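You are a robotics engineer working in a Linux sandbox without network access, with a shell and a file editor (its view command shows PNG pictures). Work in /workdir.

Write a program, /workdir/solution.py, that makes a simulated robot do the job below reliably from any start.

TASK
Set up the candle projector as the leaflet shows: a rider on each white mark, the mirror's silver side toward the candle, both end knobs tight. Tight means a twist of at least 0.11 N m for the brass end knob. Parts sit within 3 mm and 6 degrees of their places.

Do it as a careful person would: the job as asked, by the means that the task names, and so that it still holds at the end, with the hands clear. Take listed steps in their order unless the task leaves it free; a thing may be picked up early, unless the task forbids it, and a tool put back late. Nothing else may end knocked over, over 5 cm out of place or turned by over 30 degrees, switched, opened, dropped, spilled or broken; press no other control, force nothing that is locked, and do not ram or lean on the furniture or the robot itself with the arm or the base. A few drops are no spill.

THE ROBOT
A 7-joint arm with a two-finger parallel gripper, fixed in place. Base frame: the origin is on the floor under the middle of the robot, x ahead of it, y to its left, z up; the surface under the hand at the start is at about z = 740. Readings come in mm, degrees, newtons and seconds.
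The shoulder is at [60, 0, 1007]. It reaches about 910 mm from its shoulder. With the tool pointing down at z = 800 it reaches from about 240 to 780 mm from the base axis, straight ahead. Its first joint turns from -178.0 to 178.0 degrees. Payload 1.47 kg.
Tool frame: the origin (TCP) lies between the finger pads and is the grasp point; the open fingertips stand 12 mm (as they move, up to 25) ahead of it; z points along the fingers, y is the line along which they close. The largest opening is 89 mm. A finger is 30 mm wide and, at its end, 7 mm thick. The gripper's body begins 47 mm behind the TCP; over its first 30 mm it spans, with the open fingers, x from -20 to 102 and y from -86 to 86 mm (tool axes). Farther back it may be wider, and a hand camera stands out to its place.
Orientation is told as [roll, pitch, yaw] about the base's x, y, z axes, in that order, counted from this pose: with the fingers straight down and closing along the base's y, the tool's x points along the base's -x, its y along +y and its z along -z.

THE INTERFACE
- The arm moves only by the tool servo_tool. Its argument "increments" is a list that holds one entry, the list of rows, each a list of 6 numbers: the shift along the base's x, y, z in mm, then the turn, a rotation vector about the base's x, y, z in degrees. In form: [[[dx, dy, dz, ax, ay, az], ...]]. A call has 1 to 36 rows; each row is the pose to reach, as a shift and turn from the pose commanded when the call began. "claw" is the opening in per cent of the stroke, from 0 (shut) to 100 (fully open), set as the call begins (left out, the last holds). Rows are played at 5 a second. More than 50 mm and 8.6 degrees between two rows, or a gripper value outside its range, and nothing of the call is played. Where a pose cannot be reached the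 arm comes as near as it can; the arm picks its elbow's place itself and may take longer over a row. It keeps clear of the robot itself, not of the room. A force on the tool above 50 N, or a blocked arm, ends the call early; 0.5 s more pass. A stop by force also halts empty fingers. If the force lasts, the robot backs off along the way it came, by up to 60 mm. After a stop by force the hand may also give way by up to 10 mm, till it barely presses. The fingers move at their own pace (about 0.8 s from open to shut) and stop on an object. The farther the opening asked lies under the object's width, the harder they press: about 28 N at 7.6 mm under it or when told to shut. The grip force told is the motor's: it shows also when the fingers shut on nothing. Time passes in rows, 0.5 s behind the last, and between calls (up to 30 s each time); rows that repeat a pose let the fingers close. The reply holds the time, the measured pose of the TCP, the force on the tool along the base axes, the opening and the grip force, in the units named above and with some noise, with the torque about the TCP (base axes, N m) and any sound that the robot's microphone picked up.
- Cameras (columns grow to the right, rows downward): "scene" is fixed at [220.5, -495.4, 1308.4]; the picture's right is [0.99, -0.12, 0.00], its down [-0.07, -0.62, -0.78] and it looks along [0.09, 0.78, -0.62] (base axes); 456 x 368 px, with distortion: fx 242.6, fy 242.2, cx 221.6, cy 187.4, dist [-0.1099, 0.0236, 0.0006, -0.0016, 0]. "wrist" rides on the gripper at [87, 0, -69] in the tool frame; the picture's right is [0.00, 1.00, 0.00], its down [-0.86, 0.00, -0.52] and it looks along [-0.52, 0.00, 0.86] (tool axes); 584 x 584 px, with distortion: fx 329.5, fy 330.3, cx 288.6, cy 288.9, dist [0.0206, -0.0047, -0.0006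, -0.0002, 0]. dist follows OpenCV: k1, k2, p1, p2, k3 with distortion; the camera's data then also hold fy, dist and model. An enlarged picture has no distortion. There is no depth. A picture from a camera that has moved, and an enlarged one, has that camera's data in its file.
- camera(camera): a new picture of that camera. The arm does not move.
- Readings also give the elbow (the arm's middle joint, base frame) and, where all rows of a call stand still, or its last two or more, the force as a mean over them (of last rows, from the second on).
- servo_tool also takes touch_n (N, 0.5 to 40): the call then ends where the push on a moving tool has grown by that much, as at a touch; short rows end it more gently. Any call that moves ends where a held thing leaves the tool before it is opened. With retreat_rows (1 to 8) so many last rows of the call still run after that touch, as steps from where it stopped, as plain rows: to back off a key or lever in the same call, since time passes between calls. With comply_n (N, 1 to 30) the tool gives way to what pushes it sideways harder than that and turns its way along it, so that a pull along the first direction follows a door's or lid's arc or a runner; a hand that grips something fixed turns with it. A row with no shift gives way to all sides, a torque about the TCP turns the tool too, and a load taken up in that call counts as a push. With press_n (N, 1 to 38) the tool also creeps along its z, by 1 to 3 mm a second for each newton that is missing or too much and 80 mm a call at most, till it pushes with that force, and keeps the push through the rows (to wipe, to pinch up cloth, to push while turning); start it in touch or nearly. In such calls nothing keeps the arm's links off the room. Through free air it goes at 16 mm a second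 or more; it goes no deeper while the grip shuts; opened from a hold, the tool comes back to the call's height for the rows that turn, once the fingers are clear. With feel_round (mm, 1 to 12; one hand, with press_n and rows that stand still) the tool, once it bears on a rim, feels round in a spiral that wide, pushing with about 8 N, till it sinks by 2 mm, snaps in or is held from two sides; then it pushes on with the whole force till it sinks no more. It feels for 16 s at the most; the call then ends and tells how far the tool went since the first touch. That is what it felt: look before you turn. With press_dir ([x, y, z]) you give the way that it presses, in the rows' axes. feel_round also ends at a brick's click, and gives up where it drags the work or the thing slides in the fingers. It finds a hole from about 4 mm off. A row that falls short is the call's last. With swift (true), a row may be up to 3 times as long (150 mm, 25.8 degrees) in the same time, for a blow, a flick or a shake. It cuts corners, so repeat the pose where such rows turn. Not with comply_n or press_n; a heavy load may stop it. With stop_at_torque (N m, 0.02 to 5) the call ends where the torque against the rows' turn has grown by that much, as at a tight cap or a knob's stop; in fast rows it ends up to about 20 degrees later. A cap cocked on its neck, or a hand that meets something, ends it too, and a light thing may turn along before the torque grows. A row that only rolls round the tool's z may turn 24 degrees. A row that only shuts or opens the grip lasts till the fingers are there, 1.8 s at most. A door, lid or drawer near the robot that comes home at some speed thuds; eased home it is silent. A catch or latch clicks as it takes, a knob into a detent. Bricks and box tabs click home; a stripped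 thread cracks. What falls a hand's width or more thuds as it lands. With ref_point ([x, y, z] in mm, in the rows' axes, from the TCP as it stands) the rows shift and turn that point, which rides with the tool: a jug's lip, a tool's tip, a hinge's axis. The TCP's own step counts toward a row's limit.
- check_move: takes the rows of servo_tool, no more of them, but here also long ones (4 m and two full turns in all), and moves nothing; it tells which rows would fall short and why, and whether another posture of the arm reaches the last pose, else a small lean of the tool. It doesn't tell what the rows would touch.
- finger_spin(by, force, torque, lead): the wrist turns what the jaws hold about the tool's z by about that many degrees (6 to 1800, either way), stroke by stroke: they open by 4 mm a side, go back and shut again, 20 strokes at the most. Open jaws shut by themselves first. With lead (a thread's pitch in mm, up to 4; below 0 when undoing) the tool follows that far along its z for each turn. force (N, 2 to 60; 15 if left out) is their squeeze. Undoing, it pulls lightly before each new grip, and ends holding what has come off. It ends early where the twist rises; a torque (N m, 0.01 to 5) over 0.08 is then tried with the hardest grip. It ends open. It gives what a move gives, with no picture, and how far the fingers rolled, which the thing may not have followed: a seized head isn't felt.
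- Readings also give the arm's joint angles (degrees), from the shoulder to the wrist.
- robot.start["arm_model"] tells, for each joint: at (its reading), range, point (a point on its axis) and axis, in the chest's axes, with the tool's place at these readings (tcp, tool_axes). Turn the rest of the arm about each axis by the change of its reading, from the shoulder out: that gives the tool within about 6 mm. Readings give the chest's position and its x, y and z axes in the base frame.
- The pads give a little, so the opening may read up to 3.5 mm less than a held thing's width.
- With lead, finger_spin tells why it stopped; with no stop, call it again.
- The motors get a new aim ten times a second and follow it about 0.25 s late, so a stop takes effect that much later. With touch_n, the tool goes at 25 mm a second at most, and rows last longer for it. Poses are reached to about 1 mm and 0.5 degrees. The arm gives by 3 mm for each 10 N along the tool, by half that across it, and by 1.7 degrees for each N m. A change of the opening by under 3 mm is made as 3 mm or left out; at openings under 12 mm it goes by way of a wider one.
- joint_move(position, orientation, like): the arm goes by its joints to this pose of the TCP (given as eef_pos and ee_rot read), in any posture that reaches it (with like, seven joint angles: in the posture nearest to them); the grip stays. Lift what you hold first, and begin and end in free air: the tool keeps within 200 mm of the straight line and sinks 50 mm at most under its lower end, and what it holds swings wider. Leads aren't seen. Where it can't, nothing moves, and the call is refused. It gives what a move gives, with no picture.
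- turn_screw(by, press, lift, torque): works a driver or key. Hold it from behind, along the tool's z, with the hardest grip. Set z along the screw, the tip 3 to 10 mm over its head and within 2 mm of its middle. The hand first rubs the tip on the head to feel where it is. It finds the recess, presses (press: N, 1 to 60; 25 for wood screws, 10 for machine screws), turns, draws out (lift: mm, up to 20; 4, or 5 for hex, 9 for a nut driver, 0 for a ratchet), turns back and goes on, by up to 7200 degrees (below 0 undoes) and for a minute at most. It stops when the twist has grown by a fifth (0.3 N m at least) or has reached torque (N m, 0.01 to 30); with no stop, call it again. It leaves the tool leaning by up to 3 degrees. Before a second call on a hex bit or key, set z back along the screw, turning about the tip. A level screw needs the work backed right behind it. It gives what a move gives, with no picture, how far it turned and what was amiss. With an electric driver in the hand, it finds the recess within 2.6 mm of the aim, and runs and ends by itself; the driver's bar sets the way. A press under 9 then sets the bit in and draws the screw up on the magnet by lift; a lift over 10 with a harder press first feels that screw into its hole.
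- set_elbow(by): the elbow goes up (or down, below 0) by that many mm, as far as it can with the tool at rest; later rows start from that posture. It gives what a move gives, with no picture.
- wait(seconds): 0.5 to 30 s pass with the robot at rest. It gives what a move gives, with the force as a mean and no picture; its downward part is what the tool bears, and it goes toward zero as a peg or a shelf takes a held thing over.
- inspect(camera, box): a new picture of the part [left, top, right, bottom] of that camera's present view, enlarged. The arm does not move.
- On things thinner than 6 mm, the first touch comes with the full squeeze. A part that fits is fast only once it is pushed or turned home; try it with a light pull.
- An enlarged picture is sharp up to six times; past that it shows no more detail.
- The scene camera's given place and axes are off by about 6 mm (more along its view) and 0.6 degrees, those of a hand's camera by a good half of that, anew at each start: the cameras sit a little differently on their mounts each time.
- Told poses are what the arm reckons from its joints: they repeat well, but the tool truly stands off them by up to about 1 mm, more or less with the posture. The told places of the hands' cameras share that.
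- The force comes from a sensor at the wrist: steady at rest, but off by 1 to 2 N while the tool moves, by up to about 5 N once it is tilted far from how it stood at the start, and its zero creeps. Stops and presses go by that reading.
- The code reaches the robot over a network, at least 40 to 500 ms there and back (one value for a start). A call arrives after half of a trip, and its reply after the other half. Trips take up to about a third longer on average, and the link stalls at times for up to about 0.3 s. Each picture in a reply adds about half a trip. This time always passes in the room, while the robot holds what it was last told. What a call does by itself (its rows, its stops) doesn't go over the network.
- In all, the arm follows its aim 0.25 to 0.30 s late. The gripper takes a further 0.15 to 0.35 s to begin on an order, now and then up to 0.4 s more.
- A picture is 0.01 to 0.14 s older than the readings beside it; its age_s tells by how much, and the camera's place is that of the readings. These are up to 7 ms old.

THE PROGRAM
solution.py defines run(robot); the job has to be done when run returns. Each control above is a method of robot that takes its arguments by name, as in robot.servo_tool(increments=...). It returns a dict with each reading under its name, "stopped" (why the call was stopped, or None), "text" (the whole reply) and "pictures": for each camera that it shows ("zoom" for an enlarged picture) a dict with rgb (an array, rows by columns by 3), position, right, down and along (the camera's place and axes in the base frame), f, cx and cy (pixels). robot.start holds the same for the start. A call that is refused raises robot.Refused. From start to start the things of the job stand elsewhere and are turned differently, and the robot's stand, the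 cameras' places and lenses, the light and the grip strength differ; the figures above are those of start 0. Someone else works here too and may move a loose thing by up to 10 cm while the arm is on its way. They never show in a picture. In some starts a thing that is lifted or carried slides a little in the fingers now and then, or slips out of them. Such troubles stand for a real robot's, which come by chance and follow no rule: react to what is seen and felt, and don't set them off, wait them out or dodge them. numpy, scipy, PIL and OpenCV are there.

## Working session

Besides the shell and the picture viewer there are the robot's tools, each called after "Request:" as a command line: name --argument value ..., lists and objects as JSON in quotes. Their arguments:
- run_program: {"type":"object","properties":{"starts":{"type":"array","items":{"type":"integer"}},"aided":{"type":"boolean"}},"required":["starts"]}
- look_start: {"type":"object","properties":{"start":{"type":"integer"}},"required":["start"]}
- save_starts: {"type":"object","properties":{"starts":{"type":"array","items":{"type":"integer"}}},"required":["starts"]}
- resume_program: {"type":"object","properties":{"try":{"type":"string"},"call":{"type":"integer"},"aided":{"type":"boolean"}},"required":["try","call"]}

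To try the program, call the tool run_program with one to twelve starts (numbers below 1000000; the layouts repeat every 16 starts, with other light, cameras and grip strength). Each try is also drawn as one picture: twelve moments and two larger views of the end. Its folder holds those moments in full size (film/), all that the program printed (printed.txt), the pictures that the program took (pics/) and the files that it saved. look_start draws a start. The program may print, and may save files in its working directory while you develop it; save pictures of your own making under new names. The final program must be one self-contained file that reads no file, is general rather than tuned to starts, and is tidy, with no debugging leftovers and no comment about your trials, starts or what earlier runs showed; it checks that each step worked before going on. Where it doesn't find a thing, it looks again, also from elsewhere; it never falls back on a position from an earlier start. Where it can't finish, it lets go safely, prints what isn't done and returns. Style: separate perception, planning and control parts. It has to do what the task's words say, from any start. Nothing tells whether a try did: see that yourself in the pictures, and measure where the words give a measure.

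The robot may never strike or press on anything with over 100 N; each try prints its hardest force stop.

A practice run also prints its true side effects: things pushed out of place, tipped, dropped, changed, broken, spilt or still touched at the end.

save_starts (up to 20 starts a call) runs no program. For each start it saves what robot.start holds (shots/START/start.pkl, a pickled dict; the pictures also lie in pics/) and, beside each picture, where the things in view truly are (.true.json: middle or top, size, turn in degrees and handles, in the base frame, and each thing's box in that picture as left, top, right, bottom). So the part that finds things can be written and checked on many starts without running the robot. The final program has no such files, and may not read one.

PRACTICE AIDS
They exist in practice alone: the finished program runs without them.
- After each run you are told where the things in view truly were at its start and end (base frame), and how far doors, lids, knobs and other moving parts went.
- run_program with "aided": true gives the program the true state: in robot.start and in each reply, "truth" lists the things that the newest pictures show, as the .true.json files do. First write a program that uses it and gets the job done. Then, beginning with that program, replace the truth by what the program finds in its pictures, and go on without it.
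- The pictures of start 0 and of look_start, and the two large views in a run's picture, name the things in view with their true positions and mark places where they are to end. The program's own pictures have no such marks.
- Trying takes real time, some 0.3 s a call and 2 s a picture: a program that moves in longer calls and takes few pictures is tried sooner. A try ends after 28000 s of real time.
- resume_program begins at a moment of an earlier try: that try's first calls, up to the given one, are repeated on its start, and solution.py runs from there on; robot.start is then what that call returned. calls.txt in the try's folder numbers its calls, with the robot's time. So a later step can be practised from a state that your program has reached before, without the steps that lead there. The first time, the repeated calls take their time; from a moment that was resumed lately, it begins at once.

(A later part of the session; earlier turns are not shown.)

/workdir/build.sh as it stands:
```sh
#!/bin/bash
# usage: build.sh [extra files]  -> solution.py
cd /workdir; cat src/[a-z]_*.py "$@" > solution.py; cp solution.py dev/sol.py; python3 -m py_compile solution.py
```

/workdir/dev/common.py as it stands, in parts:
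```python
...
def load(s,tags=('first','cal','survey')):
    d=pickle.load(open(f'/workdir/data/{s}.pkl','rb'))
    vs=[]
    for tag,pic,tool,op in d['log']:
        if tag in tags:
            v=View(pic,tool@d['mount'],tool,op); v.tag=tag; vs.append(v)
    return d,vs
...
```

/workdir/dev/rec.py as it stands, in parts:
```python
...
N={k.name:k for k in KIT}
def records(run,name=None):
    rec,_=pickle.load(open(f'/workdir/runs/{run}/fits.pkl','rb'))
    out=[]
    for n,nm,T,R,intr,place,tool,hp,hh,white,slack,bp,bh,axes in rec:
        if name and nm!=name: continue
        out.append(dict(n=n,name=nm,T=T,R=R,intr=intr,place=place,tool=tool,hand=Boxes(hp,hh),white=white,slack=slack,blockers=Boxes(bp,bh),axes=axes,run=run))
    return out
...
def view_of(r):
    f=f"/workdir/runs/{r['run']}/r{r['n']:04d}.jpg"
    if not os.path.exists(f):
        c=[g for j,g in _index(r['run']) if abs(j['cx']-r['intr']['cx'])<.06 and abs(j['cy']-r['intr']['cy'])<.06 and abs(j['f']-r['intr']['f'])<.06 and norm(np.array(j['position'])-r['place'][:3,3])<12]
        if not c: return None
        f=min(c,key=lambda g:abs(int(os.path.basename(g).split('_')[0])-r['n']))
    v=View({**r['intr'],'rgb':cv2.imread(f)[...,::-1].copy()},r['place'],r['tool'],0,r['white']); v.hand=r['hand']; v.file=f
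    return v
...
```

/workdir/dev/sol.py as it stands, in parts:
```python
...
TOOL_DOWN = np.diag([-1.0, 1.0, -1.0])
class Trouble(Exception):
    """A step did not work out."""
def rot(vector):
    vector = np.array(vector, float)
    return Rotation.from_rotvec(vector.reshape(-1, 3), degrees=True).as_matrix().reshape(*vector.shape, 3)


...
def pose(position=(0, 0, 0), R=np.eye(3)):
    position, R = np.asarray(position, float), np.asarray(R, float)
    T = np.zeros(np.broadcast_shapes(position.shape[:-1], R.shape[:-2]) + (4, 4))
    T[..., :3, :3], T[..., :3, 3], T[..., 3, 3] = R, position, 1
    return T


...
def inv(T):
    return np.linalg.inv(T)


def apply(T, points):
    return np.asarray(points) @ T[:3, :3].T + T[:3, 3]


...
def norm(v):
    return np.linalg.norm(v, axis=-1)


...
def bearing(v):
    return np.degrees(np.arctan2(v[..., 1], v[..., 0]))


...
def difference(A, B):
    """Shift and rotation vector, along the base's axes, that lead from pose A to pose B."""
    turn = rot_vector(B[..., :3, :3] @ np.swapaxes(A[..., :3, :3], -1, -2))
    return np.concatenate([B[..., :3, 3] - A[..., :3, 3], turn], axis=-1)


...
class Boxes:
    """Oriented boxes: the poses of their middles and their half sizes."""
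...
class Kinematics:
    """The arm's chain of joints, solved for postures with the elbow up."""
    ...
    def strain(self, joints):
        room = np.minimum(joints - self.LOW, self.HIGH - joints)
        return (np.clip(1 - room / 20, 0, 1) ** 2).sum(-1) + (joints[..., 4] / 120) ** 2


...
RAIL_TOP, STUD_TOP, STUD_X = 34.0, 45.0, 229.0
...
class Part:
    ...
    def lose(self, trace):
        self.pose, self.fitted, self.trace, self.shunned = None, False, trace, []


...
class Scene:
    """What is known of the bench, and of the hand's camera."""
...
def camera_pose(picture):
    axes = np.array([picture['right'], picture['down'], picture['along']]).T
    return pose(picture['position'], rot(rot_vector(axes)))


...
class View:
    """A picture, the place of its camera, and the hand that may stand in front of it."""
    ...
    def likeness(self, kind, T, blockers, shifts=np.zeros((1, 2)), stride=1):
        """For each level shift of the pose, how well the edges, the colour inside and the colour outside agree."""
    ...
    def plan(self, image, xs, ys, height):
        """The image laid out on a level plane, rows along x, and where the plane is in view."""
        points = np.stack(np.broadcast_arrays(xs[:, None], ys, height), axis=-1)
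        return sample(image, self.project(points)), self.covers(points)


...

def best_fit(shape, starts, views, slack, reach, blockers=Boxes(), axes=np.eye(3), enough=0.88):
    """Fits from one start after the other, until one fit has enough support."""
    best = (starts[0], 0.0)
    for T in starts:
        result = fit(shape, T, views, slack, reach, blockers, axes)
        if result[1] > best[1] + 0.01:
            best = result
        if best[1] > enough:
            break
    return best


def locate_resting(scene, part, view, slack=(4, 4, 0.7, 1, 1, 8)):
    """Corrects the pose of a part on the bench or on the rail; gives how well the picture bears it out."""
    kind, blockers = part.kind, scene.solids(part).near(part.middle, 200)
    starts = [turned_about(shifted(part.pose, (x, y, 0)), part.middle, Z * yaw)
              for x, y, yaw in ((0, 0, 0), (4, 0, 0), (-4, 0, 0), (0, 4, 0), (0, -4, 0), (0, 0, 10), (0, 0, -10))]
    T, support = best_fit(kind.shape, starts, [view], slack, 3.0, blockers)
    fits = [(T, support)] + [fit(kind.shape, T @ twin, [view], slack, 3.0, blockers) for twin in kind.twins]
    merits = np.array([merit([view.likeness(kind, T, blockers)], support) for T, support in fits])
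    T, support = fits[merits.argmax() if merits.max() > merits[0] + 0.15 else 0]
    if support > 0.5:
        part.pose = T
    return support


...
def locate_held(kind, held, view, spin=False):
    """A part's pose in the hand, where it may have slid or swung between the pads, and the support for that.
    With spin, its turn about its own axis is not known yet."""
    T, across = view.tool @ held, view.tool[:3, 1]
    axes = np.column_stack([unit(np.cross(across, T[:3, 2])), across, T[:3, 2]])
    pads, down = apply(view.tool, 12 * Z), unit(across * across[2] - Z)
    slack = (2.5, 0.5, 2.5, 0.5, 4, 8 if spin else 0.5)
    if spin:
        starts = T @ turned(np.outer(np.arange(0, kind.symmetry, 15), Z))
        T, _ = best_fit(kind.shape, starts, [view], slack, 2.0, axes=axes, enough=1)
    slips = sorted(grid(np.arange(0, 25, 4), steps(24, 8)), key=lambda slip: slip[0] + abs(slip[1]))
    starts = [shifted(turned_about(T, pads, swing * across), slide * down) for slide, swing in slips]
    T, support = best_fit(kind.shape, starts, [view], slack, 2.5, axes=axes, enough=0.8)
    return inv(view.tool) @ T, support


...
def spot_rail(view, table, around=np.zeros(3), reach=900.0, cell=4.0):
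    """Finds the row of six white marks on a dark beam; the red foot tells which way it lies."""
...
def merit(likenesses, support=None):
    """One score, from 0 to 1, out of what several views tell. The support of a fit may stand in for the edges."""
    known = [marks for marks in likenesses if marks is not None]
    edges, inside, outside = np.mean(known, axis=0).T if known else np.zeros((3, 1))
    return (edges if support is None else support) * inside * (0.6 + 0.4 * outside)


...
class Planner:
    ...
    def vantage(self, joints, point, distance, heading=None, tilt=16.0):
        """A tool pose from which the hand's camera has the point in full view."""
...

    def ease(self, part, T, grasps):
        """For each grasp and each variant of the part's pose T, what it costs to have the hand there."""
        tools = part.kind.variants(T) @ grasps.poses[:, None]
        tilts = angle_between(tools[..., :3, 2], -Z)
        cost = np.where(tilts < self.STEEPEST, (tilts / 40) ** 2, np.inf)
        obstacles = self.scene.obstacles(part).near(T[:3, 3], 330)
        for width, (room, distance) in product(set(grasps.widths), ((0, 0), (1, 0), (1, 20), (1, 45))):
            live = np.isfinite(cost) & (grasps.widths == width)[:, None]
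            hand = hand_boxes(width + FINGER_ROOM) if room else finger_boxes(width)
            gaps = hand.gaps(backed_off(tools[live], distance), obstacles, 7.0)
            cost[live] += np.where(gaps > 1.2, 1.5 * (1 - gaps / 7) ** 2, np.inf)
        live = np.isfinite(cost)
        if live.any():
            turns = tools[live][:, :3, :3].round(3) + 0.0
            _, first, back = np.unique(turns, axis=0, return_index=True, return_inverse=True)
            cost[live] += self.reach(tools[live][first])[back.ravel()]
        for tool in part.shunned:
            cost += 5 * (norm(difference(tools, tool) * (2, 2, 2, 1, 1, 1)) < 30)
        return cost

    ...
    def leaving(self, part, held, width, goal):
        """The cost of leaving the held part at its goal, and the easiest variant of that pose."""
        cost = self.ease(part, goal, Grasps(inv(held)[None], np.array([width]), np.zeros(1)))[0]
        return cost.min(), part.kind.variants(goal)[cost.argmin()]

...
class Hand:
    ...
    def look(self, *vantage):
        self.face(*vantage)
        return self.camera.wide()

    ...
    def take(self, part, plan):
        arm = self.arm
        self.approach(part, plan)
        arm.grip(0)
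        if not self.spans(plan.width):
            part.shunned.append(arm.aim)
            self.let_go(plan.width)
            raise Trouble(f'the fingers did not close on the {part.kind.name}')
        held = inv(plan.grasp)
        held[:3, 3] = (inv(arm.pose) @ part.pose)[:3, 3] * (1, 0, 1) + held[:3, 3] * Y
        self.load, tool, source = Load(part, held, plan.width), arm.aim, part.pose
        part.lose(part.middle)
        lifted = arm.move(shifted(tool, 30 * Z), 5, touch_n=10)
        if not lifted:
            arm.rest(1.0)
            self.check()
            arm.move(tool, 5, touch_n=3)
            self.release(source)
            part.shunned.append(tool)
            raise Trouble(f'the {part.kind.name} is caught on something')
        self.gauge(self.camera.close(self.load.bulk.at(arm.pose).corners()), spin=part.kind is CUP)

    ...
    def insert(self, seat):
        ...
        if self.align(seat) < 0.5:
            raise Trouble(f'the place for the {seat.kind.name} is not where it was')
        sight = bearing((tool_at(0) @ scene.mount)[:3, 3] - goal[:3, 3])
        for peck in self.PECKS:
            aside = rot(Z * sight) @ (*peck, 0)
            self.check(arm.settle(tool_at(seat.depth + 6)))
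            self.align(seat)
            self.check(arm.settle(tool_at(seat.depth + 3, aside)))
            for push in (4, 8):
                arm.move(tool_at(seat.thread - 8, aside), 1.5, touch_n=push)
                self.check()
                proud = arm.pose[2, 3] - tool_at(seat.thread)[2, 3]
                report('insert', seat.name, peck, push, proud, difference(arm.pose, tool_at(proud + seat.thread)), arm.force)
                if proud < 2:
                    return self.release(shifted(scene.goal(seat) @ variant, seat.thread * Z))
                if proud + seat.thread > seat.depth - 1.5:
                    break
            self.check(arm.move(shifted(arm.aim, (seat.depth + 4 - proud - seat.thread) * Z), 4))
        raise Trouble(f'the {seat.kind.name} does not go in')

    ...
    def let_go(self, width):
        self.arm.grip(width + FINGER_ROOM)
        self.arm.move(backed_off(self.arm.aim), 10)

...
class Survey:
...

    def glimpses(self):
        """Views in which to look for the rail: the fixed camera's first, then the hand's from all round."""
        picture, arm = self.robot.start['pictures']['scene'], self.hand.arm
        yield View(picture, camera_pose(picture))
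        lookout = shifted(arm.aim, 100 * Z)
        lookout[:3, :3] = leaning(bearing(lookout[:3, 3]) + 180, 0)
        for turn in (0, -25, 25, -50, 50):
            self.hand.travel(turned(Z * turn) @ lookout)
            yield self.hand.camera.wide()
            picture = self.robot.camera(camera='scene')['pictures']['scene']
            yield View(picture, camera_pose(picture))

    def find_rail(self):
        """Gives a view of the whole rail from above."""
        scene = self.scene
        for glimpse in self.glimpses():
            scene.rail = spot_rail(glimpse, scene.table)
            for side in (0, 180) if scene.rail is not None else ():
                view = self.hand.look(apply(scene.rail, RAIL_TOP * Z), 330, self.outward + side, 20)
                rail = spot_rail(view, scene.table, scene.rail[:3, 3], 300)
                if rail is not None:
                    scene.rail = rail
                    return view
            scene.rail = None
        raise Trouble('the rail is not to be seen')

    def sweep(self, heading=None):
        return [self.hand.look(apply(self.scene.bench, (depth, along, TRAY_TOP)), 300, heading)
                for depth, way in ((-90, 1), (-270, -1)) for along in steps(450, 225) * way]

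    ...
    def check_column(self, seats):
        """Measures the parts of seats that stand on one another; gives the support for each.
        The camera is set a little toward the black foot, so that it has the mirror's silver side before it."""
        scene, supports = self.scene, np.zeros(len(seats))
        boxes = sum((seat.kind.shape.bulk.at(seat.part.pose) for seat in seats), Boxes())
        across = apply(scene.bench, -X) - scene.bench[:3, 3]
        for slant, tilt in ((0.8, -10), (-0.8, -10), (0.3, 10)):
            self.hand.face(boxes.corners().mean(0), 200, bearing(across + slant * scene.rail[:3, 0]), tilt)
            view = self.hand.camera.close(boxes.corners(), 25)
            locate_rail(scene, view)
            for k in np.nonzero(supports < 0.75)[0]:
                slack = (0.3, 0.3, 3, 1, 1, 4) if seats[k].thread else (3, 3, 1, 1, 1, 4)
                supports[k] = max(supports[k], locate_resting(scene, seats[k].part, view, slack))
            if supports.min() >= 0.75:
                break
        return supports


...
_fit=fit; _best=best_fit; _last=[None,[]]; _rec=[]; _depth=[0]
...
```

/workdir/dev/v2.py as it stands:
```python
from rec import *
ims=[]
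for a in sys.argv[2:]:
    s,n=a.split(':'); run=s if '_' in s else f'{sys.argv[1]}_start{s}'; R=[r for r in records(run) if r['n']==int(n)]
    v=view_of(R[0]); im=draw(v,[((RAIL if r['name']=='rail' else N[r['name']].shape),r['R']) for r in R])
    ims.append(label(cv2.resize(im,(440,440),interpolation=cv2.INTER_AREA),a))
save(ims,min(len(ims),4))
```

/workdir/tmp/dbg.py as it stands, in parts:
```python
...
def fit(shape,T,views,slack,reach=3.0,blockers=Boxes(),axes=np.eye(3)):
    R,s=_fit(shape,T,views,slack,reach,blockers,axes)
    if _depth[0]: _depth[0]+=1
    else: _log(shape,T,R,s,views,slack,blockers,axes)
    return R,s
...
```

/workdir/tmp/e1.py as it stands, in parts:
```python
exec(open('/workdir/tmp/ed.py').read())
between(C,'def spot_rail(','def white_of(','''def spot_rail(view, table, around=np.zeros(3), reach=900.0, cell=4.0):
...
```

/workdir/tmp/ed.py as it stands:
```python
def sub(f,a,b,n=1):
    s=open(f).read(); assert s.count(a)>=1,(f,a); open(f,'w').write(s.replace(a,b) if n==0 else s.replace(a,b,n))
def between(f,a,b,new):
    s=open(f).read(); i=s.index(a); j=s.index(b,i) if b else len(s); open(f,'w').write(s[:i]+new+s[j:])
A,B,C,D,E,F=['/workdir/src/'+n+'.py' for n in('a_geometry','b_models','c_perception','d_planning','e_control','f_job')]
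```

```bash
cd /workdir; awk -F'[][ ]' '$2>=500 && $2<=522' runs/024_start26/log.txt | cut -c1-170; awk -F'[][ ]' '$2>=680 && $2<=706' runs/024_start26/log.txt | cut -c1-170; echo; awk -F'[][ ]' '$2>=715 && $2<=790' runs/024_start14/log.txt | cut -c1-170
```

```text
[500 993s]       settle [ 1.22  0.25  0.29  0.37  0.   -0.23]
[503 994s]    fit slotted holder 0.97 [-0.1  -0.02  0.09  0.03  0.22 -0.  ] 
[503 994s]    fit rider 0.72 [-0.03 -0.61 -0.03  0.   -0.01  0.87] 
[505 998s] insert the slotted holder on mark 1 (0, 1) 4 3.31 [ 0.07  0.8   0.   -0.2   0.13  0.32] [-0.1  0.   0.9]
[506 1000s] insert the slotted holder on mark 1 (0, 1) 8 3.41 [0.07 0.6  0.   0.25 0.24 0.43] [0.1 0.2 0.7]
[508 1003s]       settle [ 0.57  1.   -0.01 -0.   -0.22 -0.1 ]
[509 1004s]       settle [-0.13 -0.8   0.59  0.12 -0.21 -0.16]
[512 1006s]    fit slotted holder 0.96 [-0.1  -0.03  0.14  0.03  0.14 -0.03] 
[512 1006s]    fit rider 0.74 [-0.14  0.09 -0.04 -0.01 -0.01  0.26] 
[514 1008s] insert the slotted holder on mark 1 (0, -1) 4 17.68 [-0.41 -0.49  0.   -0.1   0.38  0.18] [-0.7 -0.8 -0.7]
[516 1009s]       settle [-0.11 -0.29 -0.88  0.17  0.1  -0.24]
[519 1011s]    fit slotted holder 0.91 [-0.18  0.03 -0.02 -0.    0.57  0.07] 
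[519 1011s]    fit rider 0.75 [ 0.55  0.5  -0.02 -0.01  0.    0.08] 
[521 1013s] insert the slotted holder on mark 1 (2, 0) 4 18.23 [ 0.7  -1.28  0.   -0.12 -0.29  0.21] [-0.2 -1.   0.1]
[680 1194s] TROUBLE the slotted holder does not go in
[680 1194s] == the slotted holder on mark 1
[683 1200s]    fit slotted holder 0.97 [-0.35  0.12  0.13 -0.03  0.81 -0.09] 
[696 1227s]    fit rail 0.73 [-0.1   0.49 -0.01 -0.   -0.   -0.01] 
[700 1232s]    fit rail 0.97 [-0.35 -0.77 -0.01 -0.01  0.   -0.06] 
[704 1241s]    fit rail 0.81 [ 0.98 -0.62 -0.1  -0.   -0.01  0.02] 
[704 1241s]    fit rider 0.96 [-1.78  1.21  0.48 -0.34  0.81  0.96] 
[704 1241s] placed the rider on mark 1 0.96 [ 7.19  1.13 -1.28] [-0.86  0.21  0.56]
[704 1241s] TROUBLE the rider on mark 1 does not sit right
[704 1241s] == the rider on mark 1
[704 1241s] plan rider [275.22 728.26 777.04] tilt 40.23 w 56 

[716 1415s]    fit rail 0.64 [-0.17  0.16  0.01  0.    0.   -0.01] 
[716 1415s]    fit rider 0.84 [-1.89  0.67 -0.05  0.1   0.25 -0.01] x7
[716 1415s]    fit slotted holder 0.86 [-1.84 -0.01  0.16  0.28 -0.16  0.16] x7
[716 1415s]    fit green condenser 0.91 [-2.2   0.08  0.11 -0.08 -0.49 -0.1 ] 
[716 1415s] placed the rider on mark 3 0.84 [-0.81  0.36 -0.68] [-0.28  0.42 -0.01]
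[716 1415s] placed the slotted holder on mark 3 0.86 [ 0.32 -0.97  0.37] [ 0.38 -0.46  0.15]
[716 1415s] placed the green condenser 0.91 [-0.24  0.59 -0.34] [-0.09 -0.4  -0.04]
[719 1419s]    fit rail 0.49 [ 0.08 -0.12 -0.02  0.    0.   -0.04] 
[719 1419s]    fit rider 0.93 [-0.49  0.14 -0.04 -0.56  0.58  0.1 ] 
[719 1419s]    fit slotted holder 0.86 [-1.9   0.02 -0.01 -0.19 -0.13 -0.4 ] x7
[719 1419s]    fit arrow slide 0.90 [-1.95  0.02  0.21 -0.45 -0.48  0.37] 
[719 1419s] placed the rider on mark 4 0.93 [-0.43  0.39 -1.03] [-1.01  0.42  0.25]
[719 1419s] placed the slotted holder on mark 4 0.86 [-0.01 -0.67  0.51] [ 0.87 -0.63 -0.04]
[719 1419s] placed the arrow slide 0.9 [-0.09 -0.   -0.16] [-0.04  0.04  0.07]
[722 1422s]    fit rail 0.52 [-0.27 -0.21 -0.01  0.    0.   -0.02] 
[722 1422s]    fit rider 0.95 [-0.15 -0.05 -0.01 -0.04 -0.1  -0.05] 
[722 1422s]    fit slotted holder 0.83 [-2.03  0.06  0.01 -0.15 -0.03 -0.21] x7
[722 1422s]    fit red objective 0.90 [-1.88  0.18  0.07 -0.3  -0.34 -0.15] 
[722 1422s] placed the rider on mark 5 0.95 [-0.62 -0.11 -1.08] [ 0.04 -0.14  0.24]
[722 1422s] placed the slotted holder on mark 5 0.83 [0.08 0.11 0.66] [-0.24 -0.04  0.17]
[722 1422s] placed the red objective 0.9 [ 0.49 -0.69 -0.11] [ 0.06 -0.08 -0.  ]
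[725 1426s]    fit rail 0.79 [-0.17 -0.18 -0.05 -0.    0.   -0.02] 
[725 1426s]    fit rider 0.90 [-1.87  0.48 -0.13  0.05  0.05 -0.25] 
[725 1426s]    fit slotted holder 0.66 [-0.34 -0.08 -0.01 -0.1  -0.31  0.1 ] x7
[725 1426s]    fit white screen 0.86 [ 0.07 -0.21  0.03 -0.24 -0.62 -0.19] x7
[729 1436s]    fit rail 0.73 [ 0.1   0.39  0.01 -0.   -0.    0.09] 
[729 1436s]    fit slotted holder 0.72 [ 0.29 -0.37  0.08  0.21  0.13  0.05] x7
[733 1445s]    fit rail 0.87 [-0.03 -0.21 -0.04 -0.    0.   -0.02] 
[733 1445s]    fit slotted holder 0.65 [-1.35  5.5   0.04 -0.11 -0.11  0.07] x7
[733 1445s] placed the rider on mark 6 0.9 [-0.69  0.02 -1.27] [-0.02 -0.15  0.12]
[733 1445s] placed the slotted holder on mark 6 0.72 [-4.44  2.84  0.85] [0.09 0.06 0.99]
[733 1445s] TROUBLE the slotted holder on mark 6 does not sit right
[733 1445s] == the slotted holder on mark 6
[733 1445s] plan white screen [517.91 468.44 857.67] tilt 0.49 w 68 stopover
[737 1451s]    fit white screen 0.96 [-0.76 -0.52  0.32  0.16  0.66  0.04] 
[743 1462s]    fit white screen 0.72 [-0.75  0.31  0.02  0.06  0.71  0.05] x49
[746 1469s]    fit white screen 0.83 [ 0.03  0.02  0.14  0.03  0.11 -0.05] 
[750 1476s] == the slotted holder on mark 6
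[759 1496s]    fit rail 0.88 [ 0.62  0.71 -0.06 -0.   -0.   -0.06] 
[763 1500s]    fit rail 0.93 [-1.44 -0.11  0.02 -0.   -0.   -0.01] 
[767 1509s]    fit rail 0.91 [ 0.16 -0.33  0.03 -0.   -0.   -0.01] 
[767 1509s]    fit rider 0.88 [-0.08 -0.12  0.12 -0.07 -0.09  0.03] x7
[767 1509s] placed the rider on mark 6 0.88 [-0.66 -0.13 -1.15] [-0.01 -0.27  0.15]
[767 1509s] plan slotted holder [516.38 473.26 805.23] tilt 0.11 w 58 
[772 1516s]    fit slotted holder 0.97 [ 0.63 -5.5   0.15  0.13  0.17  0.  ] x5
[773 1518s]       settle [0.46 0.54 0.45 0.28 0.2  0.14]
[779 1527s]    fit slotted holder 0.89 [ 0.19  0.44  0.05 -0.23  0.28  0.12] 
[782 1531s]    fit slotted holder 0.87 [ 0.04  0.08 -0.04 -0.07  0.02  0.02] 
[782 1531s]    fit rider 0.96 [-0.36 -0.34  0.07  0.1   0.05  0.18] 
[783 1532s]       settle [-0.79 -0.82 -0.39 -0.23 -0.27  0.13]
[786 1534s]    fit slotted holder 0.90 [-0.12 -0.02  0.04 -0.05  0.11 -0.01] 
[786 1534s]    fit rider 0.94 [-0.2   0.06  0.06  0.13  0.03  0.02] 
[788 1539s] insert the slotted holder on mark 6 (0, 0) 4 0.97 [-0.01 -0.34  0.   -0.12  0.36 -0.34] [ 0.1  0.2 -0.1]
```

```bash
cd /workdir; awk -F'[][ ]' '$2>=462 && $2<=499' runs/024_start26/log.txt | cut -c1-170; grep -E "placed the rider on mark 1" runs/024_start26/log.txt; awk -F'[][ ]' '$2>=690 && $2<=714' runs/024_start14/log.txt | cut -c1-170
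```

```text
[464 941s]    fit slotted holder 0.97 [-0.26  0.04  0.99 -0.02 -0.16  0.1 ] 
[468 951s]    fit slotted holder 0.96 [-0.12  0.03  0.78 -0.   -0.21  0.06] 
[468 951s]    fit rider 1.00 [ 1.39  0.32 -0.02 -0.01  0.02 -0.45] 
[471 954s]    fit slotted holder 0.96 [-0.05 -0.09  0.44  0.03 -0.04  0.06] 
[471 954s]    fit rider 1.00 [-0.37 -0.06 -0.03 -0.01 -0.01 -0.11] 
[473 958s] insert the slotted holder on mark 1 (0, 0) 4 3.09 [ 0.16 -0.39  0.    0.    0.18  0.  ] [-0.7 -0.8  0.2]
[474 960s] insert the slotted holder on mark 1 (0, 0) 8 3.09 [-0.34 -0.19  0.    0.    0.18  0.  ] [-0.5 -0.7  0.5]
[476 962s]       settle [-0.84 -0.19 -0.59 -0.04 -0.5   0.01]
[477 963s]       settle [ 0.86  0.01  0.11 -0.07  0.54  0.06]
[478 964s]       settle [-0.24 -0.29  0.81 -0.   -0.25  0.04]
[480 965s]    fit slotted holder 0.97 [-0.23 -0.05  0.44  0.03  0.26 -0.01] 
[480 965s]    fit rider 1.00 [ 0.36  0.09  0.06 -0.03 -0.03 -0.02] 
[481 966s]       settle [ 0.73 -0.14 -0.35  0.08 -0.03  0.1 ]
[483 970s] insert the slotted holder on mark 1 (0, 0) 4 3.55 [-0.57  0.26  0.    0.08 -0.03  0.1 ] [-0.9 -0.6  0.2]
[484 972s] insert the slotted holder on mark 1 (0, 0) 8 3.45 [-0.67  0.36  0.   -0.23 -0.01 -0.31] [-0.6 -0.9  0.4]
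[488 975s]    fit slotted holder 0.93 [-0.06 -0.03 -0.28  0.02  0.42  0.09] 
[488 975s]    fit rider 0.99 [ 0.59 -0.71 -0.   -0.02  0.01 -0.01] 
[490 979s] insert the slotted holder on mark 1 (1, 0) 4 3.44 [ 0.78 -0.65  0.    0.06 -0.21  0.08] [-0.5 -1.   0.6]
[491 981s] insert the slotted holder on mark 1 (1, 0) 8 3.44 [ 0.68 -1.05  0.    0.1   0.04  0.11] [-0.5 -0.5  0.8]
[495 984s]    fit slotted holder 0.96 [-0.11 -0.03 -0.04  0.02  0.21  0.06] 
[495 984s]    fit rider 1.00 [-0.35  0.23 -0.03 -0.01 -0.01 -0.68] 
[497 988s] insert the slotted holder on mark 1 (-1, 0) 4 3.21 [-1.08  1.15  0.   -0.08 -0.1  -0.14] [-0.4 -1.   0.9]
[498 990s] insert the slotted holder on mark 1 (-1, 0) 8 3.11 [-1.28  0.65  0.   -0.39 -0.07 -0.15] [-0.4 -1.   1. ]
[331 735s] placed the rider on mark 1 1.0 [-0.58  0.03 -1.35] [-0.03  0.02 -0.11]
[704 1241s] placed the rider on mark 1 0.96 [ 7.19  1.13 -1.28] [-0.86  0.21  0.56]
[729 1276s] placed the rider on mark 1 1.0 [-0.95  0.03 -1.32] [-0.16 -0.18  0.25]
[1059 1768s] placed the rider on mark 1 0.93 [-0.97  0.45 -1.41] [-0.79 -0.12  0.31]
[690 1383s]    fit rail 0.79 [ 0.41  0.75 -0.08 -0.   -0.   -0.09] 
[695 1388s]    fit rail 0.95 [-1.2  -0.3   0.01 -0.01 -0.   -0.03] 
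[699 1392s]    fit rail 0.74 [ 1.11  0.15 -0.04 -0.   -0.    0.03] 
[699 1392s]    fit end knob 0.95 [-0.06  0.07  0.23 -0.1  -0.01  0.  ] 
[699 1392s] placed the knob at the red foot 0.95 [-0.08  0.03  0.75] [-0.19 -0.15  0.  ]
[704 1402s]    fit rail 0.88 [-0.83 -0.15 -0.02 -0.01  0.   -0.03] 
[704 1402s]    fit end knob 0.98 [-0.23  0.05  0.77  0.01 -0.27 -0.  ] 
[704 1402s] placed the knob at the black foot 0.98 [-0.09 -0.03  0.89] [ 0.1  -0.06  0.  ]
[708 1406s]    fit rail 0.73 [ 0.42 -0.1  -0.06  0.01 -0.01  0.03] 
[708 1406s]    fit rider 0.87 [-2.33  0.59 -0.13 -0.16  0.12 -0.1 ] x7
[708 1406s]    fit slotted holder 0.86 [-2.42  0.69  0.05 -0.25 -0.42 -1.35] x7
[708 1406s]    fit mirror 0.94 [-2.29 -0.21  0.16 -0.05 -0.53 -0.35] 
[708 1406s] placed the rider on mark 1 0.87 [-1.34  0.4  -1.42] [-0.32  0.02  0.16]
[708 1406s] placed the slotted holder on mark 1 0.86 [-0.17  0.15  0.77] [ 0.34 -0.29 -1.19]
[708 1406s] placed the mirror 0.94 [0.25 0.13 0.04] [0.19 0.01 0.67]
[712 1411s]    fit rail 0.68 [ 0.08 -0.06 -0.04  0.   -0.    0.  ] 
[712 1411s]    fit rider 0.94 [-1.44  1.03  0.16 -0.75  0.41 -0.05] 
[712 1411s]    fit candle holder 0.90 [-0.99  0.07  0.29 -0.08 -0.06  0.  ] 
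[712 1411s]    fit candle 0.91 [-0.97  0.24 -0.14  0.02 -0.06  0.  ] 
[712 1411s] placed the rider on mark 2 0.94 [-0.34  0.42 -0.72] [-0.65 -0.08 -0.01]
[712 1411s] placed the candle holder on mark 2 0.9 [ 0.35 -0.83  0.58] [ 0.52 -0.04  0.  ]
[712 1411s] placed the candle 0.91 [-0.68  0.82 -0.62] [ 0.08  0.09 -0.  ]
```

```bash
cd /workdir/dev && export OMP_NUM_THREADS=1 OPENBLAS_NUM_THREADS=1 && python3 v2.py 024 14:725 14:729 14:733 22:530 26:464 26:471 14:743 14:708; cd ..; cat runs/02[124]_start*/log.txt | grep " insert " | sed -E 's/.*insert the (knob|rider|slotted holder|candle holder|mirror|candle|green|arrow|red|white)[^(]*\(([^)]*)\) ([0-9]) ([-0-9.]+).*/\1;\3;\4/' | python3 -c "
import sys,collections,numpy as np
d=collections.defaultdict(list)
for l in sys.stdin:
    k,p,v=l.strip().split(';'); d[k].append(float(v))
for k,v in d.items(): print(k,len(v),np.percentile(v,[0,5,25,50,75,90,95,100]).round(1), sorted(x for x in v if x>1.5)[:14])
"
```

```text
knob 35 [-1.6 -1.  -0.3 -0.   0.3  1.9  2.4  2.5] [1.71, 1.89, 1.91, 2.35, 2.53, 2.53]
rider 97 [-1.4 -0.7 -0.3 -0.1  0.1  0.2  0.4  0.6] []
slotted holder 125 [-0.5 -0.2  0.2  0.6  3.7  4.4 18.1 20.5] [1.75, 2.03, 2.03, 3.09, 3.09, 3.11, 3.21, 3.31, 3.41, 3.44, 3.44, 3.45, 3.55, 3.72]
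candle holder 35 [ 0.5  0.5  1.3 15.2 16.3 17.1 17.4 18. ] [1.56, 1.64, 1.73, 1.8, 1.94, 15.24, 15.49, 15.56, 15.6, 15.66, 15.72, 15.83, 16.07, 16.29]
mirror 16 [-1.3 -1.2 -0.5 -0.1  0.1  1.   1.6  1.8] [1.58, 1.79]
candle 24 [-4.6 -3.5 -2.2 -0.7  8.4  8.8  9.7 10.4] [8.34, 8.34, 8.47, 8.57, 8.76, 8.76, 9.82, 10.36]
green 16 [-0.9 -0.9 -0.6 -0.5 -0.3 -0.2 -0.2 -0.2] []
arrow 16 [-0.7 -0.6 -0.5 -0.4 -0.3 -0.2 -0.2 -0.2] []
red 16 [-0.7 -0.6 -0.5 -0.4 -0.3 -0.2 -0.2 -0.1] []
white 17 [-0.7 -0.4 -0.2 -0.1  0.1  0.3  0.4  0.6] []
```

View /workdir/tmp/m.png

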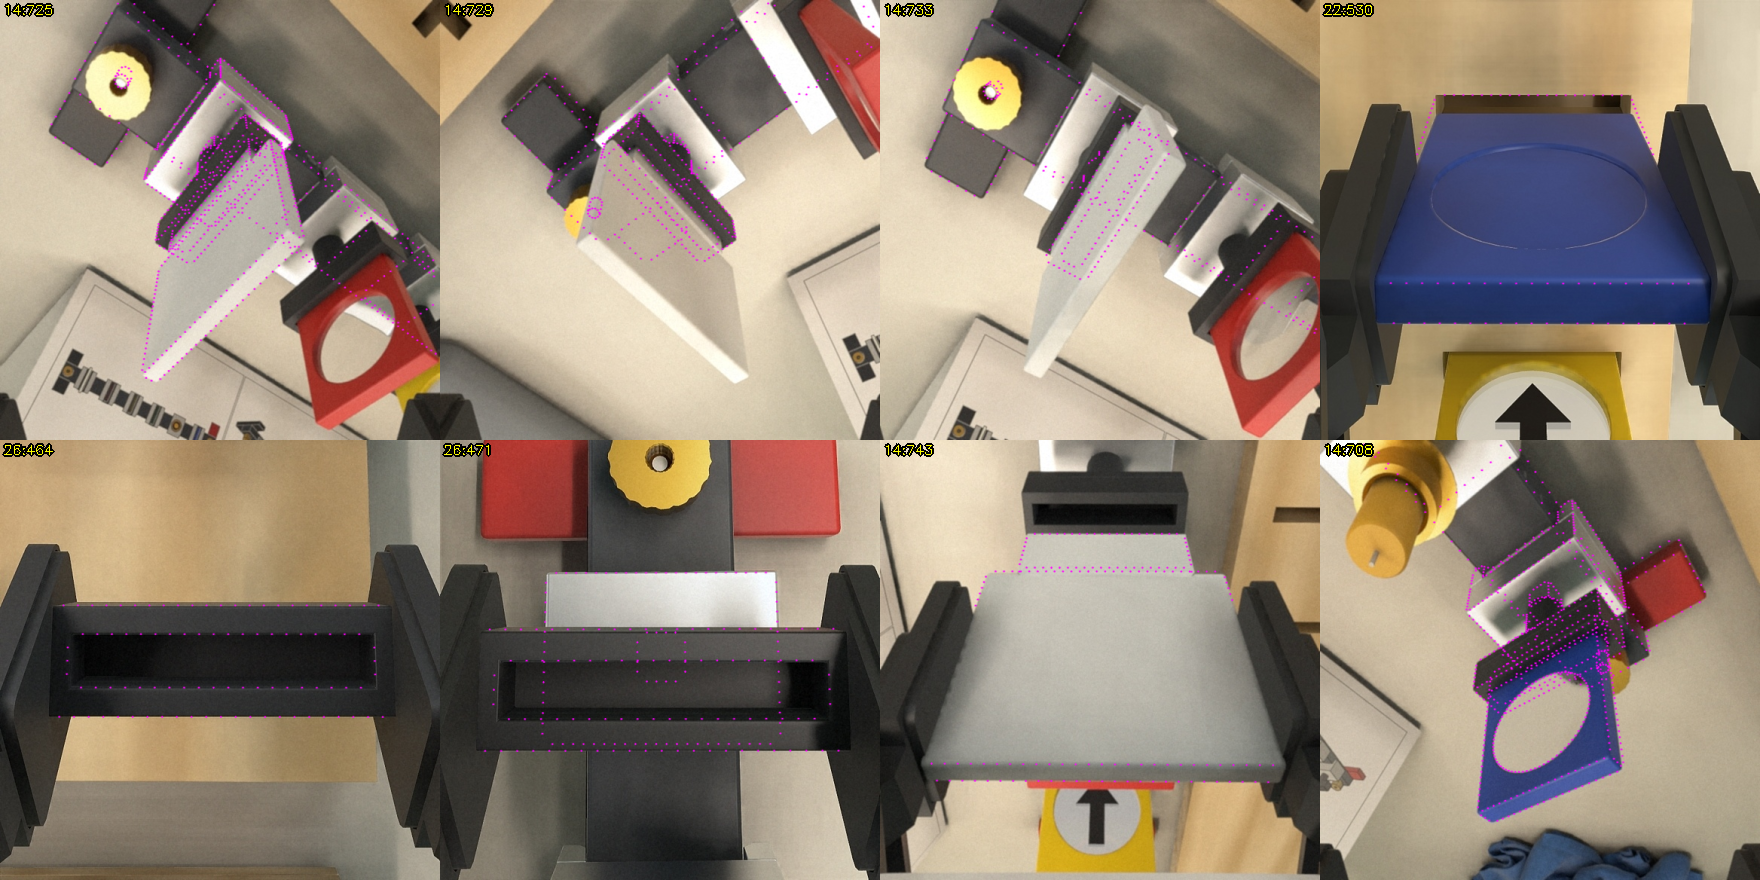

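```bash
cd /workdir; for d in runs/02[124]_start*; do echo -n "$d: "; grep -E "insert the candle" $d/log.txt | sed -E 's/.*insert the (candle holder|candle)[^(]*\(([^)]*)\) ([0-9]) ([-0-9.]+).*/\1(\2)\4/; s/candle holder/H/; s/candle/c/' | tr '\n' ' '; grep "plan candle" $d/log.txt | sed -E 's/.*tilt ([0-9]+).*/t\1/' | tr '\n' ' '; echo; done; grep -hE "placed the candle holder" runs/024*/log.txt | cut -c1-120 | head -12
```

```text
runs/021_start0: H(0, 0)1.2 c(0, 0)-4.6 
runs/021_start2: H(0, 0)1.64 c(0, 0)-2.1 
runs/022_start1: H(0, 0)1.94 c(0, 0)-2.46 
runs/022_start3: H(0, 0)1.4 c(0, 0)-2.81 
runs/022_start4: H(0, 0)1.46 c(0, 0)9.82 c(0, 0)-1.98 
runs/022_start5: H(0, 0)1.56 c(0, 0)-2.53 
runs/022_start6: H(0, 0)1.12 c(0, 0)-0.84 
runs/022_start7: H(0, 0)1.24 c(0, 0)-2.34 
runs/022_start8: H(0, 0)1.19 H(0, 0)15.49 H(0, 0)15.72 H(1, 0)15.56 H(-1, 0)16.6 H(0, 1)15.66 H(0, -1)15.83 H(2, 0)15.24 H(-2, 0)17.03 H(1.2, 1.2)16.99 H(-1.2, -1.2)17.25 H(1.2, -1.2)15.6 H(-1.2, 1.2)17.18 H(0, 0)16.37 H(0, 0)16.29 H(1, 0)16.07 H(-1, 0)17.75 H(0, 1)16.99 H(0, -1)18.0 H(2, 0)1.8 c(0, 0)10.36 c(0, 0)-1.54 
runs/022_start9: H(0, 0)1.33 c(0, 0)8.76 c(0, 0)8.76 c(0, 0)8.47 c(0, 0)8.57 c(1, 0)8.34 c(1, 0)8.34 c(-1, 0)-3.64 
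runs/024_start14: H(0, 0)0.74 c(0, 0)0.05 t10 t10 
runs/024_start15: H(0, 0)0.55 c(0, 0)-0.55 t0 t0 
runs/024_start22: H(0, 0)0.5 c(0, 0)-0.35 t0 t60 
runs/024_start26: H(0, 0)1.73 c(0, 0)-0.47 t10 t10 
runs/024_start27: H(0, 0)0.5 c(0, 0)-1.45 t0 t0 
runs/024_start28: 
runs/024_start29: H(0, 0)0.63 c(0, 0)-0.76 t0 t0 
[440 965s] placed the candle holder on mark 2 0.87 [-0.1   0.19  0.32] [-0.3  -0.12  0.  ]
[712 1411s] placed the candle holder on mark 2 0.9 [ 0.35 -0.83  0.58] [ 0.52 -0.04  0.  ]
[851 1648s] placed the candle holder on mark 2 0.91 [ 0.5  -1.15  0.93] [ 1.06 -0.04  0.  ]
[456 1122s] placed the candle holder on mark 2 0.94 [-0.09  0.    0.31] [-0.22 -0.11  0.  ]
[725 1633s] placed the candle holder on mark 2 0.9 [ 0.33 -0.93  0.89] [ 0.16 -0.17  0.  ]
[429 896s] placed the candle holder on mark 2 0.97 [-0.19  0.25  0.5 ] [-0.14 -0.2  -0.  ]
[711 1363s] placed the candle holder on mark 2 0.92 [ 0.67 -0.96  1.01] [ 0.31 -0.12  0.  ]
[785 1354s] placed the candle holder on mark 2 0.92 [-1.   -1.02  0.77] [-0.33 -0.15  0.  ]
[1063 1771s] placed the candle holder on mark 2 0.93 [ 0.28 -0.49  1.09] [ 0.37 -0.16  0.  ]
[474 1009s] placed the candle holder on mark 2 0.96 [0.13 0.07 0.42] [-0.3  -0.12  0.  ]
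[755 1435s] placed the candle holder on mark 2 0.92 [ 0.54 -1.03  1.2 ] [ 0.02 -0.23 -0.  ]
[424 983s] placed the candle holder on mark 2 0.96 [-0.01  0.14  0.55] [-0.11 -0.12  0.  ]
```

```bash
cd /workdir/dev && export OMP_NUM_THREADS=1 OPENBLAS_NUM_THREADS=1 && cat > t12.py <<'E'
from rec import *
import sol,glob
for d in sorted(glob.glob('/workdir/runs/024_start*')):
    run=os.path.basename(d)
    for r in records(run):
        if r['name']=='rail' or r['slack'][1]!=0.5 or r['slack'][5]!=0.5: continue
        k=N[r['name']]; dd=difference(r['T'],r['R']); dm=apply(r['R'],k.shape.middle)-apply(r['T'],k.shape.middle)
        if norm(dm)<2 and norm(dd[3:])<3: continue
        v=view_of(r); T0,s0=sol._fit(k.shape,r['T'],[v],r['slack'],2.5,axes=r['axes']); T1,s1=sol._fit(k.shape,r['R'],[v],r['slack'],2.5,axes=r['axes'])
        print(run,r['n'],k.name,dm@r['axes'],norm(dd[3:]).round(1),'first %.2f best %.2f'%(s0,s1),'merit %.2f %.2f'%(merit([v.likeness(k,T0,Boxes())],s0)[0],merit([v.likeness(k,T1,Boxes())],s1)[0]))
E
python3 t12.py
```

```text
024_start22 530 mirror [-0.46 -0.14 -3.85] 6.3 first 1.00 best 0.81 merit 1.00 0.72
024_start22 533 mirror [0.73 0.28 2.64] 5.7 first 0.61 best 1.00 merit 0.51 0.99
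024_start27 488 slotted holder [-0.06  0.53 -3.83] 0.4 first 0.51 best 0.95 merit 0.39 0.76
024_start27 549 slotted holder [-0.01 -0.01 -2.82] 0.3 first 0.42 best 0.95 merit 0.33 0.80
024_start27 595 mirror [-0.27  0.15 -3.71] 3.3 first 0.43 best 0.84 merit 0.31 0.70
024_start27 600 mirror [ 0.26  0.01 -3.1 ] 3.3 first 0.75 best 1.00 merit 0.62 0.97
```

```bash
cd /workdir/dev && export OMP_NUM_THREADS=1 OPENBLAS_NUM_THREADS=1 && cat > t13.py <<'E'
from rec import *
import glob
for d in sorted(glob.glob('/workdir/runs/02[124]_start*')):
    run=os.path.basename(d); last=None; out=[]
    try: R=records(run)
    except Exception as e: print(run,e); continue
    i=0;prev=-99
    for r in R:
        if r['name']=='rail' or r['slack'][1]!=0.5 or r['slack'][3]!=0.5: continue
        i=i+1 if r['name']==last and r['n']-prev<8 else 1; last=r['name']; prev=r['n']
        k=N[r['name']]; dd=difference(r['T'],r['R']); dm=apply(r['R'],k.shape.middle)-apply(r['T'],k.shape.middle)
        if dm[2]<-2: out.append(f"{k.name[:6]}#{i}:{dm[2]:.0f}")
    print(run,*out, '|', *[l.strip()[:60] for l in open(d+'/log.txt') if 'slipped' in l])
E
python3 t13.py; grep -h -B1 "held thing left" ../runs/0{1*,20,21,22,24}_start*/arm.txt | cut -c1-200; grep -E "^41[0-5] " ../runs/024_start27/arm.txt | cut -c1-250
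```

```text
021_start0 candle#1:-3 |
021_start2 end kn#1:-2 rider#2:-5 mirror#1:-4 candle#2:-2 |
022_start1 |
022_start3 |
022_start4 end kn#2:-3 rider#2:-5 green #2:-5 |
022_start5 rider#1:-3 |
022_start6 rider#1:-16 rider#3:-3 mirror#2:-7 | [271 681s] TROUBLE the rider slipped out of the fingers [441 957s] TROUBLE the candle holder slipped out of the fing
022_start7 |
022_start8 |
022_start9 slotte#2:-5 mirror#2:-6 white #2:-4 |
024_start14 |
024_start15 |
024_start22 mirror#1:-4 |
024_start26 |
024_start27 slotte#2:-4 slotte#2:-3 mirror#2:-4 mirror#3:-3 | [77 128s] TROUBLE the end knob slipped out of the fingers [415 913s] TROUBLE the slotted holder slipped out of the fin
024_start28 |
024_start29 |
269 servo (2, [0.0, 0.0, 0.0, 0.0, 0.0, 0.0]) {'claw': 0.0} [185.7, 561.4, 795.3] [0.2, -0.3, 136.9] F [-0.1, 0.2, 0.9] T [-0.09, -0.02, 0.01] w 55.9 q [76, 32, 2, 102, -1, 46, 121] 
270 servo (6, [0.0, 0.0, 30.0, 0.0, -0.0, -0.0])  [186.2, 562.4, 825.5] [0.1, -0.3, 136.9] F [-0.3, 0.4, 0.5] T [-0.1, -0.04, 0.01] w 45.6 q [76, 29, 2, 101, -1, 49, 121] ['stopped in row 6: the held 
271 wait  {'seconds': 1.0} [186.2, 562.5, 825.3] [0.1, -0.3, 136.9] F [-0.3, 0.3, 0.5] T [-0.08, -0.03, 0.01] w 0.0 q [76, 29, 2, 101, -1, 49, 121] 
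272 servo (1, [0.0, 0.0, 30.8, 0.0, 0.0, 0.0])  [185.9, 561.8, 833.3] [0.2, -0.3, 136.9] F [-0.2, 0.7, 0.6] T [-0.14, -0.03, 0.01] w 0.0 q [76, 29, 2, 101, -1, 50, 121] ['stopped in row 1: the held th
--
439 servo (2, [0.0, 0.0, 0.0, 0.0, -0.0, -0.0]) {'claw': 0.0} [94.7, 529.5, 816.0] [0.0, -0.2, -40.0] F [0.4, 0.6, 1.4] T [-0.14, 0.1, 0.02] w 21.9 q [84, 23, 3, 113, -2, 44, -52] 
440 servo (6, [0.0, 0.0, 30.0, 0.0, -0.0, -0.0])  [94.0, 529.7, 844.8] [0.0, -0.1, -40.0] F [0.4, 0.7, 1.0] T [-0.13, 0.08, 0.01] w 0.0 q [83, 20, 3, 112, -2, 48, -52] ['stopped in row 6: the held thi
--
75 servo (2, [0.0, 0.0, 0.0, -0.0, -0.0, 0.0]) {'claw': 0.0} [400.8, 365.8, 793.6] [0.0, 0.1, -74.9] F [-0.2, 0.1, 0.2] T [0.0, -0.02, 0.01] w 25.2 q [44, 21, 3, 122, -2, 38, -57] 
76 servo (6, [0.0, 0.0, 30.0, -0.0, -0.0, 0.0]) {'touch_n': 10.0} [401.2, 365.7, 815.8] [0.1, 0.1, -74.9] F [-0.4, 0.0, 0.2] T [-0.02, -0.05, 0.01] w 0.0 q [44, 18, 4, 121, -2, 41, -57] ['stopped in r
--
412 wait  {'seconds': 0.5} [307.4, -318.7, 798.1] [-0.1, 60.1, -125.1] F [0.3, 0.3, -0.2] T [-0.16, 0.11, 0.01] w 58.0 q [-76, 34, 0, 112, 42, 84, -154] 
414 servo (36, [255.3, 491.5, 100.9, 24.3, 100.5, -86.5])  [327.1, -281.0, 872.4] [-20.9, 55.0, -145.6] F [0.5, -0.2, -0.3] T [-0.08, 0.12, 0.05] w 25.5 q [-71, 20, 0, 118, 40, 88, -135] ['stopped in 
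410 servo (2, [0.0, 0.0, 0.0, -0.0, -0.0, -0.0]) {'claw': 0.0} [308.1, -318.5, 768.0] [-0.2, 60.1, -125.1] F [0.2, -0.1, 0.1] T [-0.13, 0.11, 0.02] w 58.0 q [-75, 38, 0, 111, 42, 82, -156] 
411 servo (6, [0.0, 0.0, 30.0, -0.0, -0.0, -0.0]) {'touch_n': 10.0} [307.3, -318.8, 798.4] [-0.1, 60.1, -125.1] F [0.2, 0.2, -0.3] T [-0.15, 0.09, -0.01] w 58.0 q [-76, 34, 0, 112, 42, 84, -154] 
412 wait  {'seconds': 0.5} [307.4, -318.7, 798.1] [-0.1, 60.1, -125.1] F [0.3, 0.3, -0.2] T [-0.16, 0.11, 0.01] w 58.0 q [-76, 34, 0, 112, 42, 84, -154] 
414 servo (36, [255.3, 491.5, 100.9, 24.3, 100.5, -86.5])  [327.1, -281.0, 872.4] [-20.9, 55.0, -145.6] F [0.5, -0.2, -0.3] T [-0.08, 0.12, 0.05] w 25.5 q [-71, 20, 0, 118, 40, 88, -135] ['stopped in row 5: the held thing left the tool; the commanded
415 wait  {'seconds': 1.0} [327.0, -280.9, 872.3] [-21.0, 55.0, -145.6] F [0.1, 0.1, 0.2] T [-0.16, 0.11, 0.0] w 0.0 q [-71, 20, 0, 118, 40, 88, -135] 
```

```bash
cd /workdir && export OMP_NUM_THREADS=1 OPENBLAS_NUM_THREADS=1 && cat > tmp/e2.py <<'E'
exec(open('/workdir/tmp/ed.py').read())
sub(A,"""        return (np.clip(1 - room / 20, 0, 1) ** 2).sum(-1) + (joints[..., 4] / 120) ** 2""",
"""        return (np.clip(1 - room / 20, 0, 1) ** 2 + np.clip(4 - room, 0, 4)).sum(-1) + (joints[..., 4] / 120) ** 2""")
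sub(C,"""    best = (starts[0], 0.0)
    for T in starts:
        result = fit(shape, T, views, slack, reach, blockers, axes)
""","""    best = fit(shape, starts[0], views, slack, 1.0, blockers, axes)
    for T in starts:
        if best[1] > enough:
            break
        result = fit(shape, T, views, slack, reach, blockers, axes)
""")
sub(C,"""            best = result
        if best[1] > enough:
            break
""","""            best = result
""")
sub(C,"enough=0.88):","enough=0.9):")
sub(C,"slack, 2.5, axes=axes, enough=0.8)","slack, 2.5, axes=axes)")
sub(C,"def locate_resting(scene, part, view, slack=(4, 4, 0.7, 1, 1, 8)):","def locate_resting(scene, part, view, slack=(4, 4, 0.7, 1, 1, 8), least=0.5):")
sub(C,"""    if support > 0.5:
        part.pose = T""","""    if support > least:
        part.pose = T""")
sub(D,"def ease(self, part, T, grasps):","def ease(self, part, T, grasps, least_gap=1.2):")
sub(D,"np.where(gaps > 1.2,","np.where(gaps > least_gap,")
sub(D,"np.array([width]), np.zeros(1)))[0]","np.array([width]), np.zeros(1)), 0.0)[0]")
sub(E,"""            part.shunned.append(arm.aim)
            self.let_go(plan.width)
""","""            part.shunned.append(arm.aim)
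            part.lose(part.middle)
            self.let_go(plan.width)
""")
sub(E,"""            for push in (4, 8):
""","""            for push, share in ((4, 0.2), (8, 0.5)):
""")
sub(E,"""                if proud < 2:
""","""                if proud < share * (seat.depth - seat.thread):
""")
sub(E,"if proud + seat.thread > seat.depth - 1.5:","if proud + seat.thread > seat.depth - 1:")
sub(F,"locate_resting(scene, seats[k].part, view, slack))","locate_resting(scene, seats[k].part, view, slack, max(supports[k], 0.5)))")
between(F,"    def glimpses(self):","    def sweep(",'''    def glimpses(self):
        """Views in which to look for the rail: the fixed camera's first, then the hand's from all round."""
        picture = self.robot.start['pictures']['scene']
        yield View(picture, camera_pose(picture))
        ahead = bearing(self.hand.arm.pose[:3, 3])
        for side in ahead + np.array([0, -30, 30, -60, 60]):
            yield self.hand.look(rot(Z * side) @ (620, 0, self.scene.table), 440, side + 180, 0)
            picture = self.robot.camera(camera='scene')['pictures']['scene']
            yield View(picture, camera_pose(picture))

    def find_rail(self):
        """Gives a view of the whole rail from above."""
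        scene = self.scene
        for glimpse in self.glimpses():
            scene.rail = spot_rail(glimpse, scene.table)
            for side in (0, 180) if scene.rail is not None else ():
                view = self.hand.look(apply(scene.rail, RAIL_TOP * Z), 330, self.outward + side, 20)
                rail = spot_rail(view, scene.table, scene.rail[:3, 3], 300)
                if rail is not None:
                    scene.rail = rail
                    return view
            scene.rail = None
        raise Trouble('the rail is not to be seen')

''')
E
python3 tmp/e2.py && ./build.sh tmp/dbg.py && cd dev && cat > t14.py <<'E'
from rec import *
for s in (28,33,0,5,6,26%16,14,2,7):
    st=pickle.load(open(f'/workdir/shots/{s}/start.pkl','rb')); kin=Kinematics(st)
    R=Rotation.from_euler('xyz',st['ee_rot'],degrees=True).as_matrix(); T=pose(st['eef_pos'],R@TOOL_DOWN)
    sc=Scene(740,inv(T)@camera_pose(st['pictures']['wrist']),kin.shoulder); P=Planner(kin,sc); print(s,end=' ')
    for side in bearing(T[:3,3])+np.array([0,-30,30,-60,60]):
        try: V=P.vantage(np.array(st['joint angles']),rot(Z*side)@(620,0,740),440,side+180,0); print(V[:3,3].round(),end='')
        except Trouble as e: print(e,end='')
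    print()
E
python3 t14.py
```

```text
28 [ 574.   99. 1091.][ 547. -201. 1091.][ 395.  339. 1079.][ 365. -387. 1079.][ 173.  491. 1079.]
33 [ 468.  227. 1078.][ 581.  -50. 1091.][ 292.  431. 1078.][ 478. -334. 1091.][  37.  519. 1078.]
0 [ 355.  379. 1079.][ 497.  151. 1079.][ 118.  506. 1079.][ 565. -140. 1091.][-151.  497. 1079.]
5 [ 477. -208. 1079.][ 309. -418. 1079.][ 578.   74. 1092.][  58. -517. 1079.][ 464.  353. 1092.]
6 [ 247.  460. 1079.][ 444.  275. 1079.][ -16.  521. 1079.][ 584.    9. 1092.][-275.  444. 1079.]
10 [-137.  503. 1078.][ 133.  504. 1078.][-370.  367. 1078.][ 367.  370. 1078.][-432.  223. 1055.]
14 [ 132.  503. 1079.][ 366.  370. 1079.][-137.  501. 1079.][ 564.  146. 1092.][-370.  366. 1079.]
2 [ 398.  338. 1079.][ 577.   96. 1092.][ 176.  492. 1079.][ 548. -205. 1092.][ -94.  514. 1079.]
7 [ 455.  257. 1079.][ 585.  -15. 1092.][ 266.  450. 1079.][ 499. -306. 1092.][   5.  523. 1079.]
```

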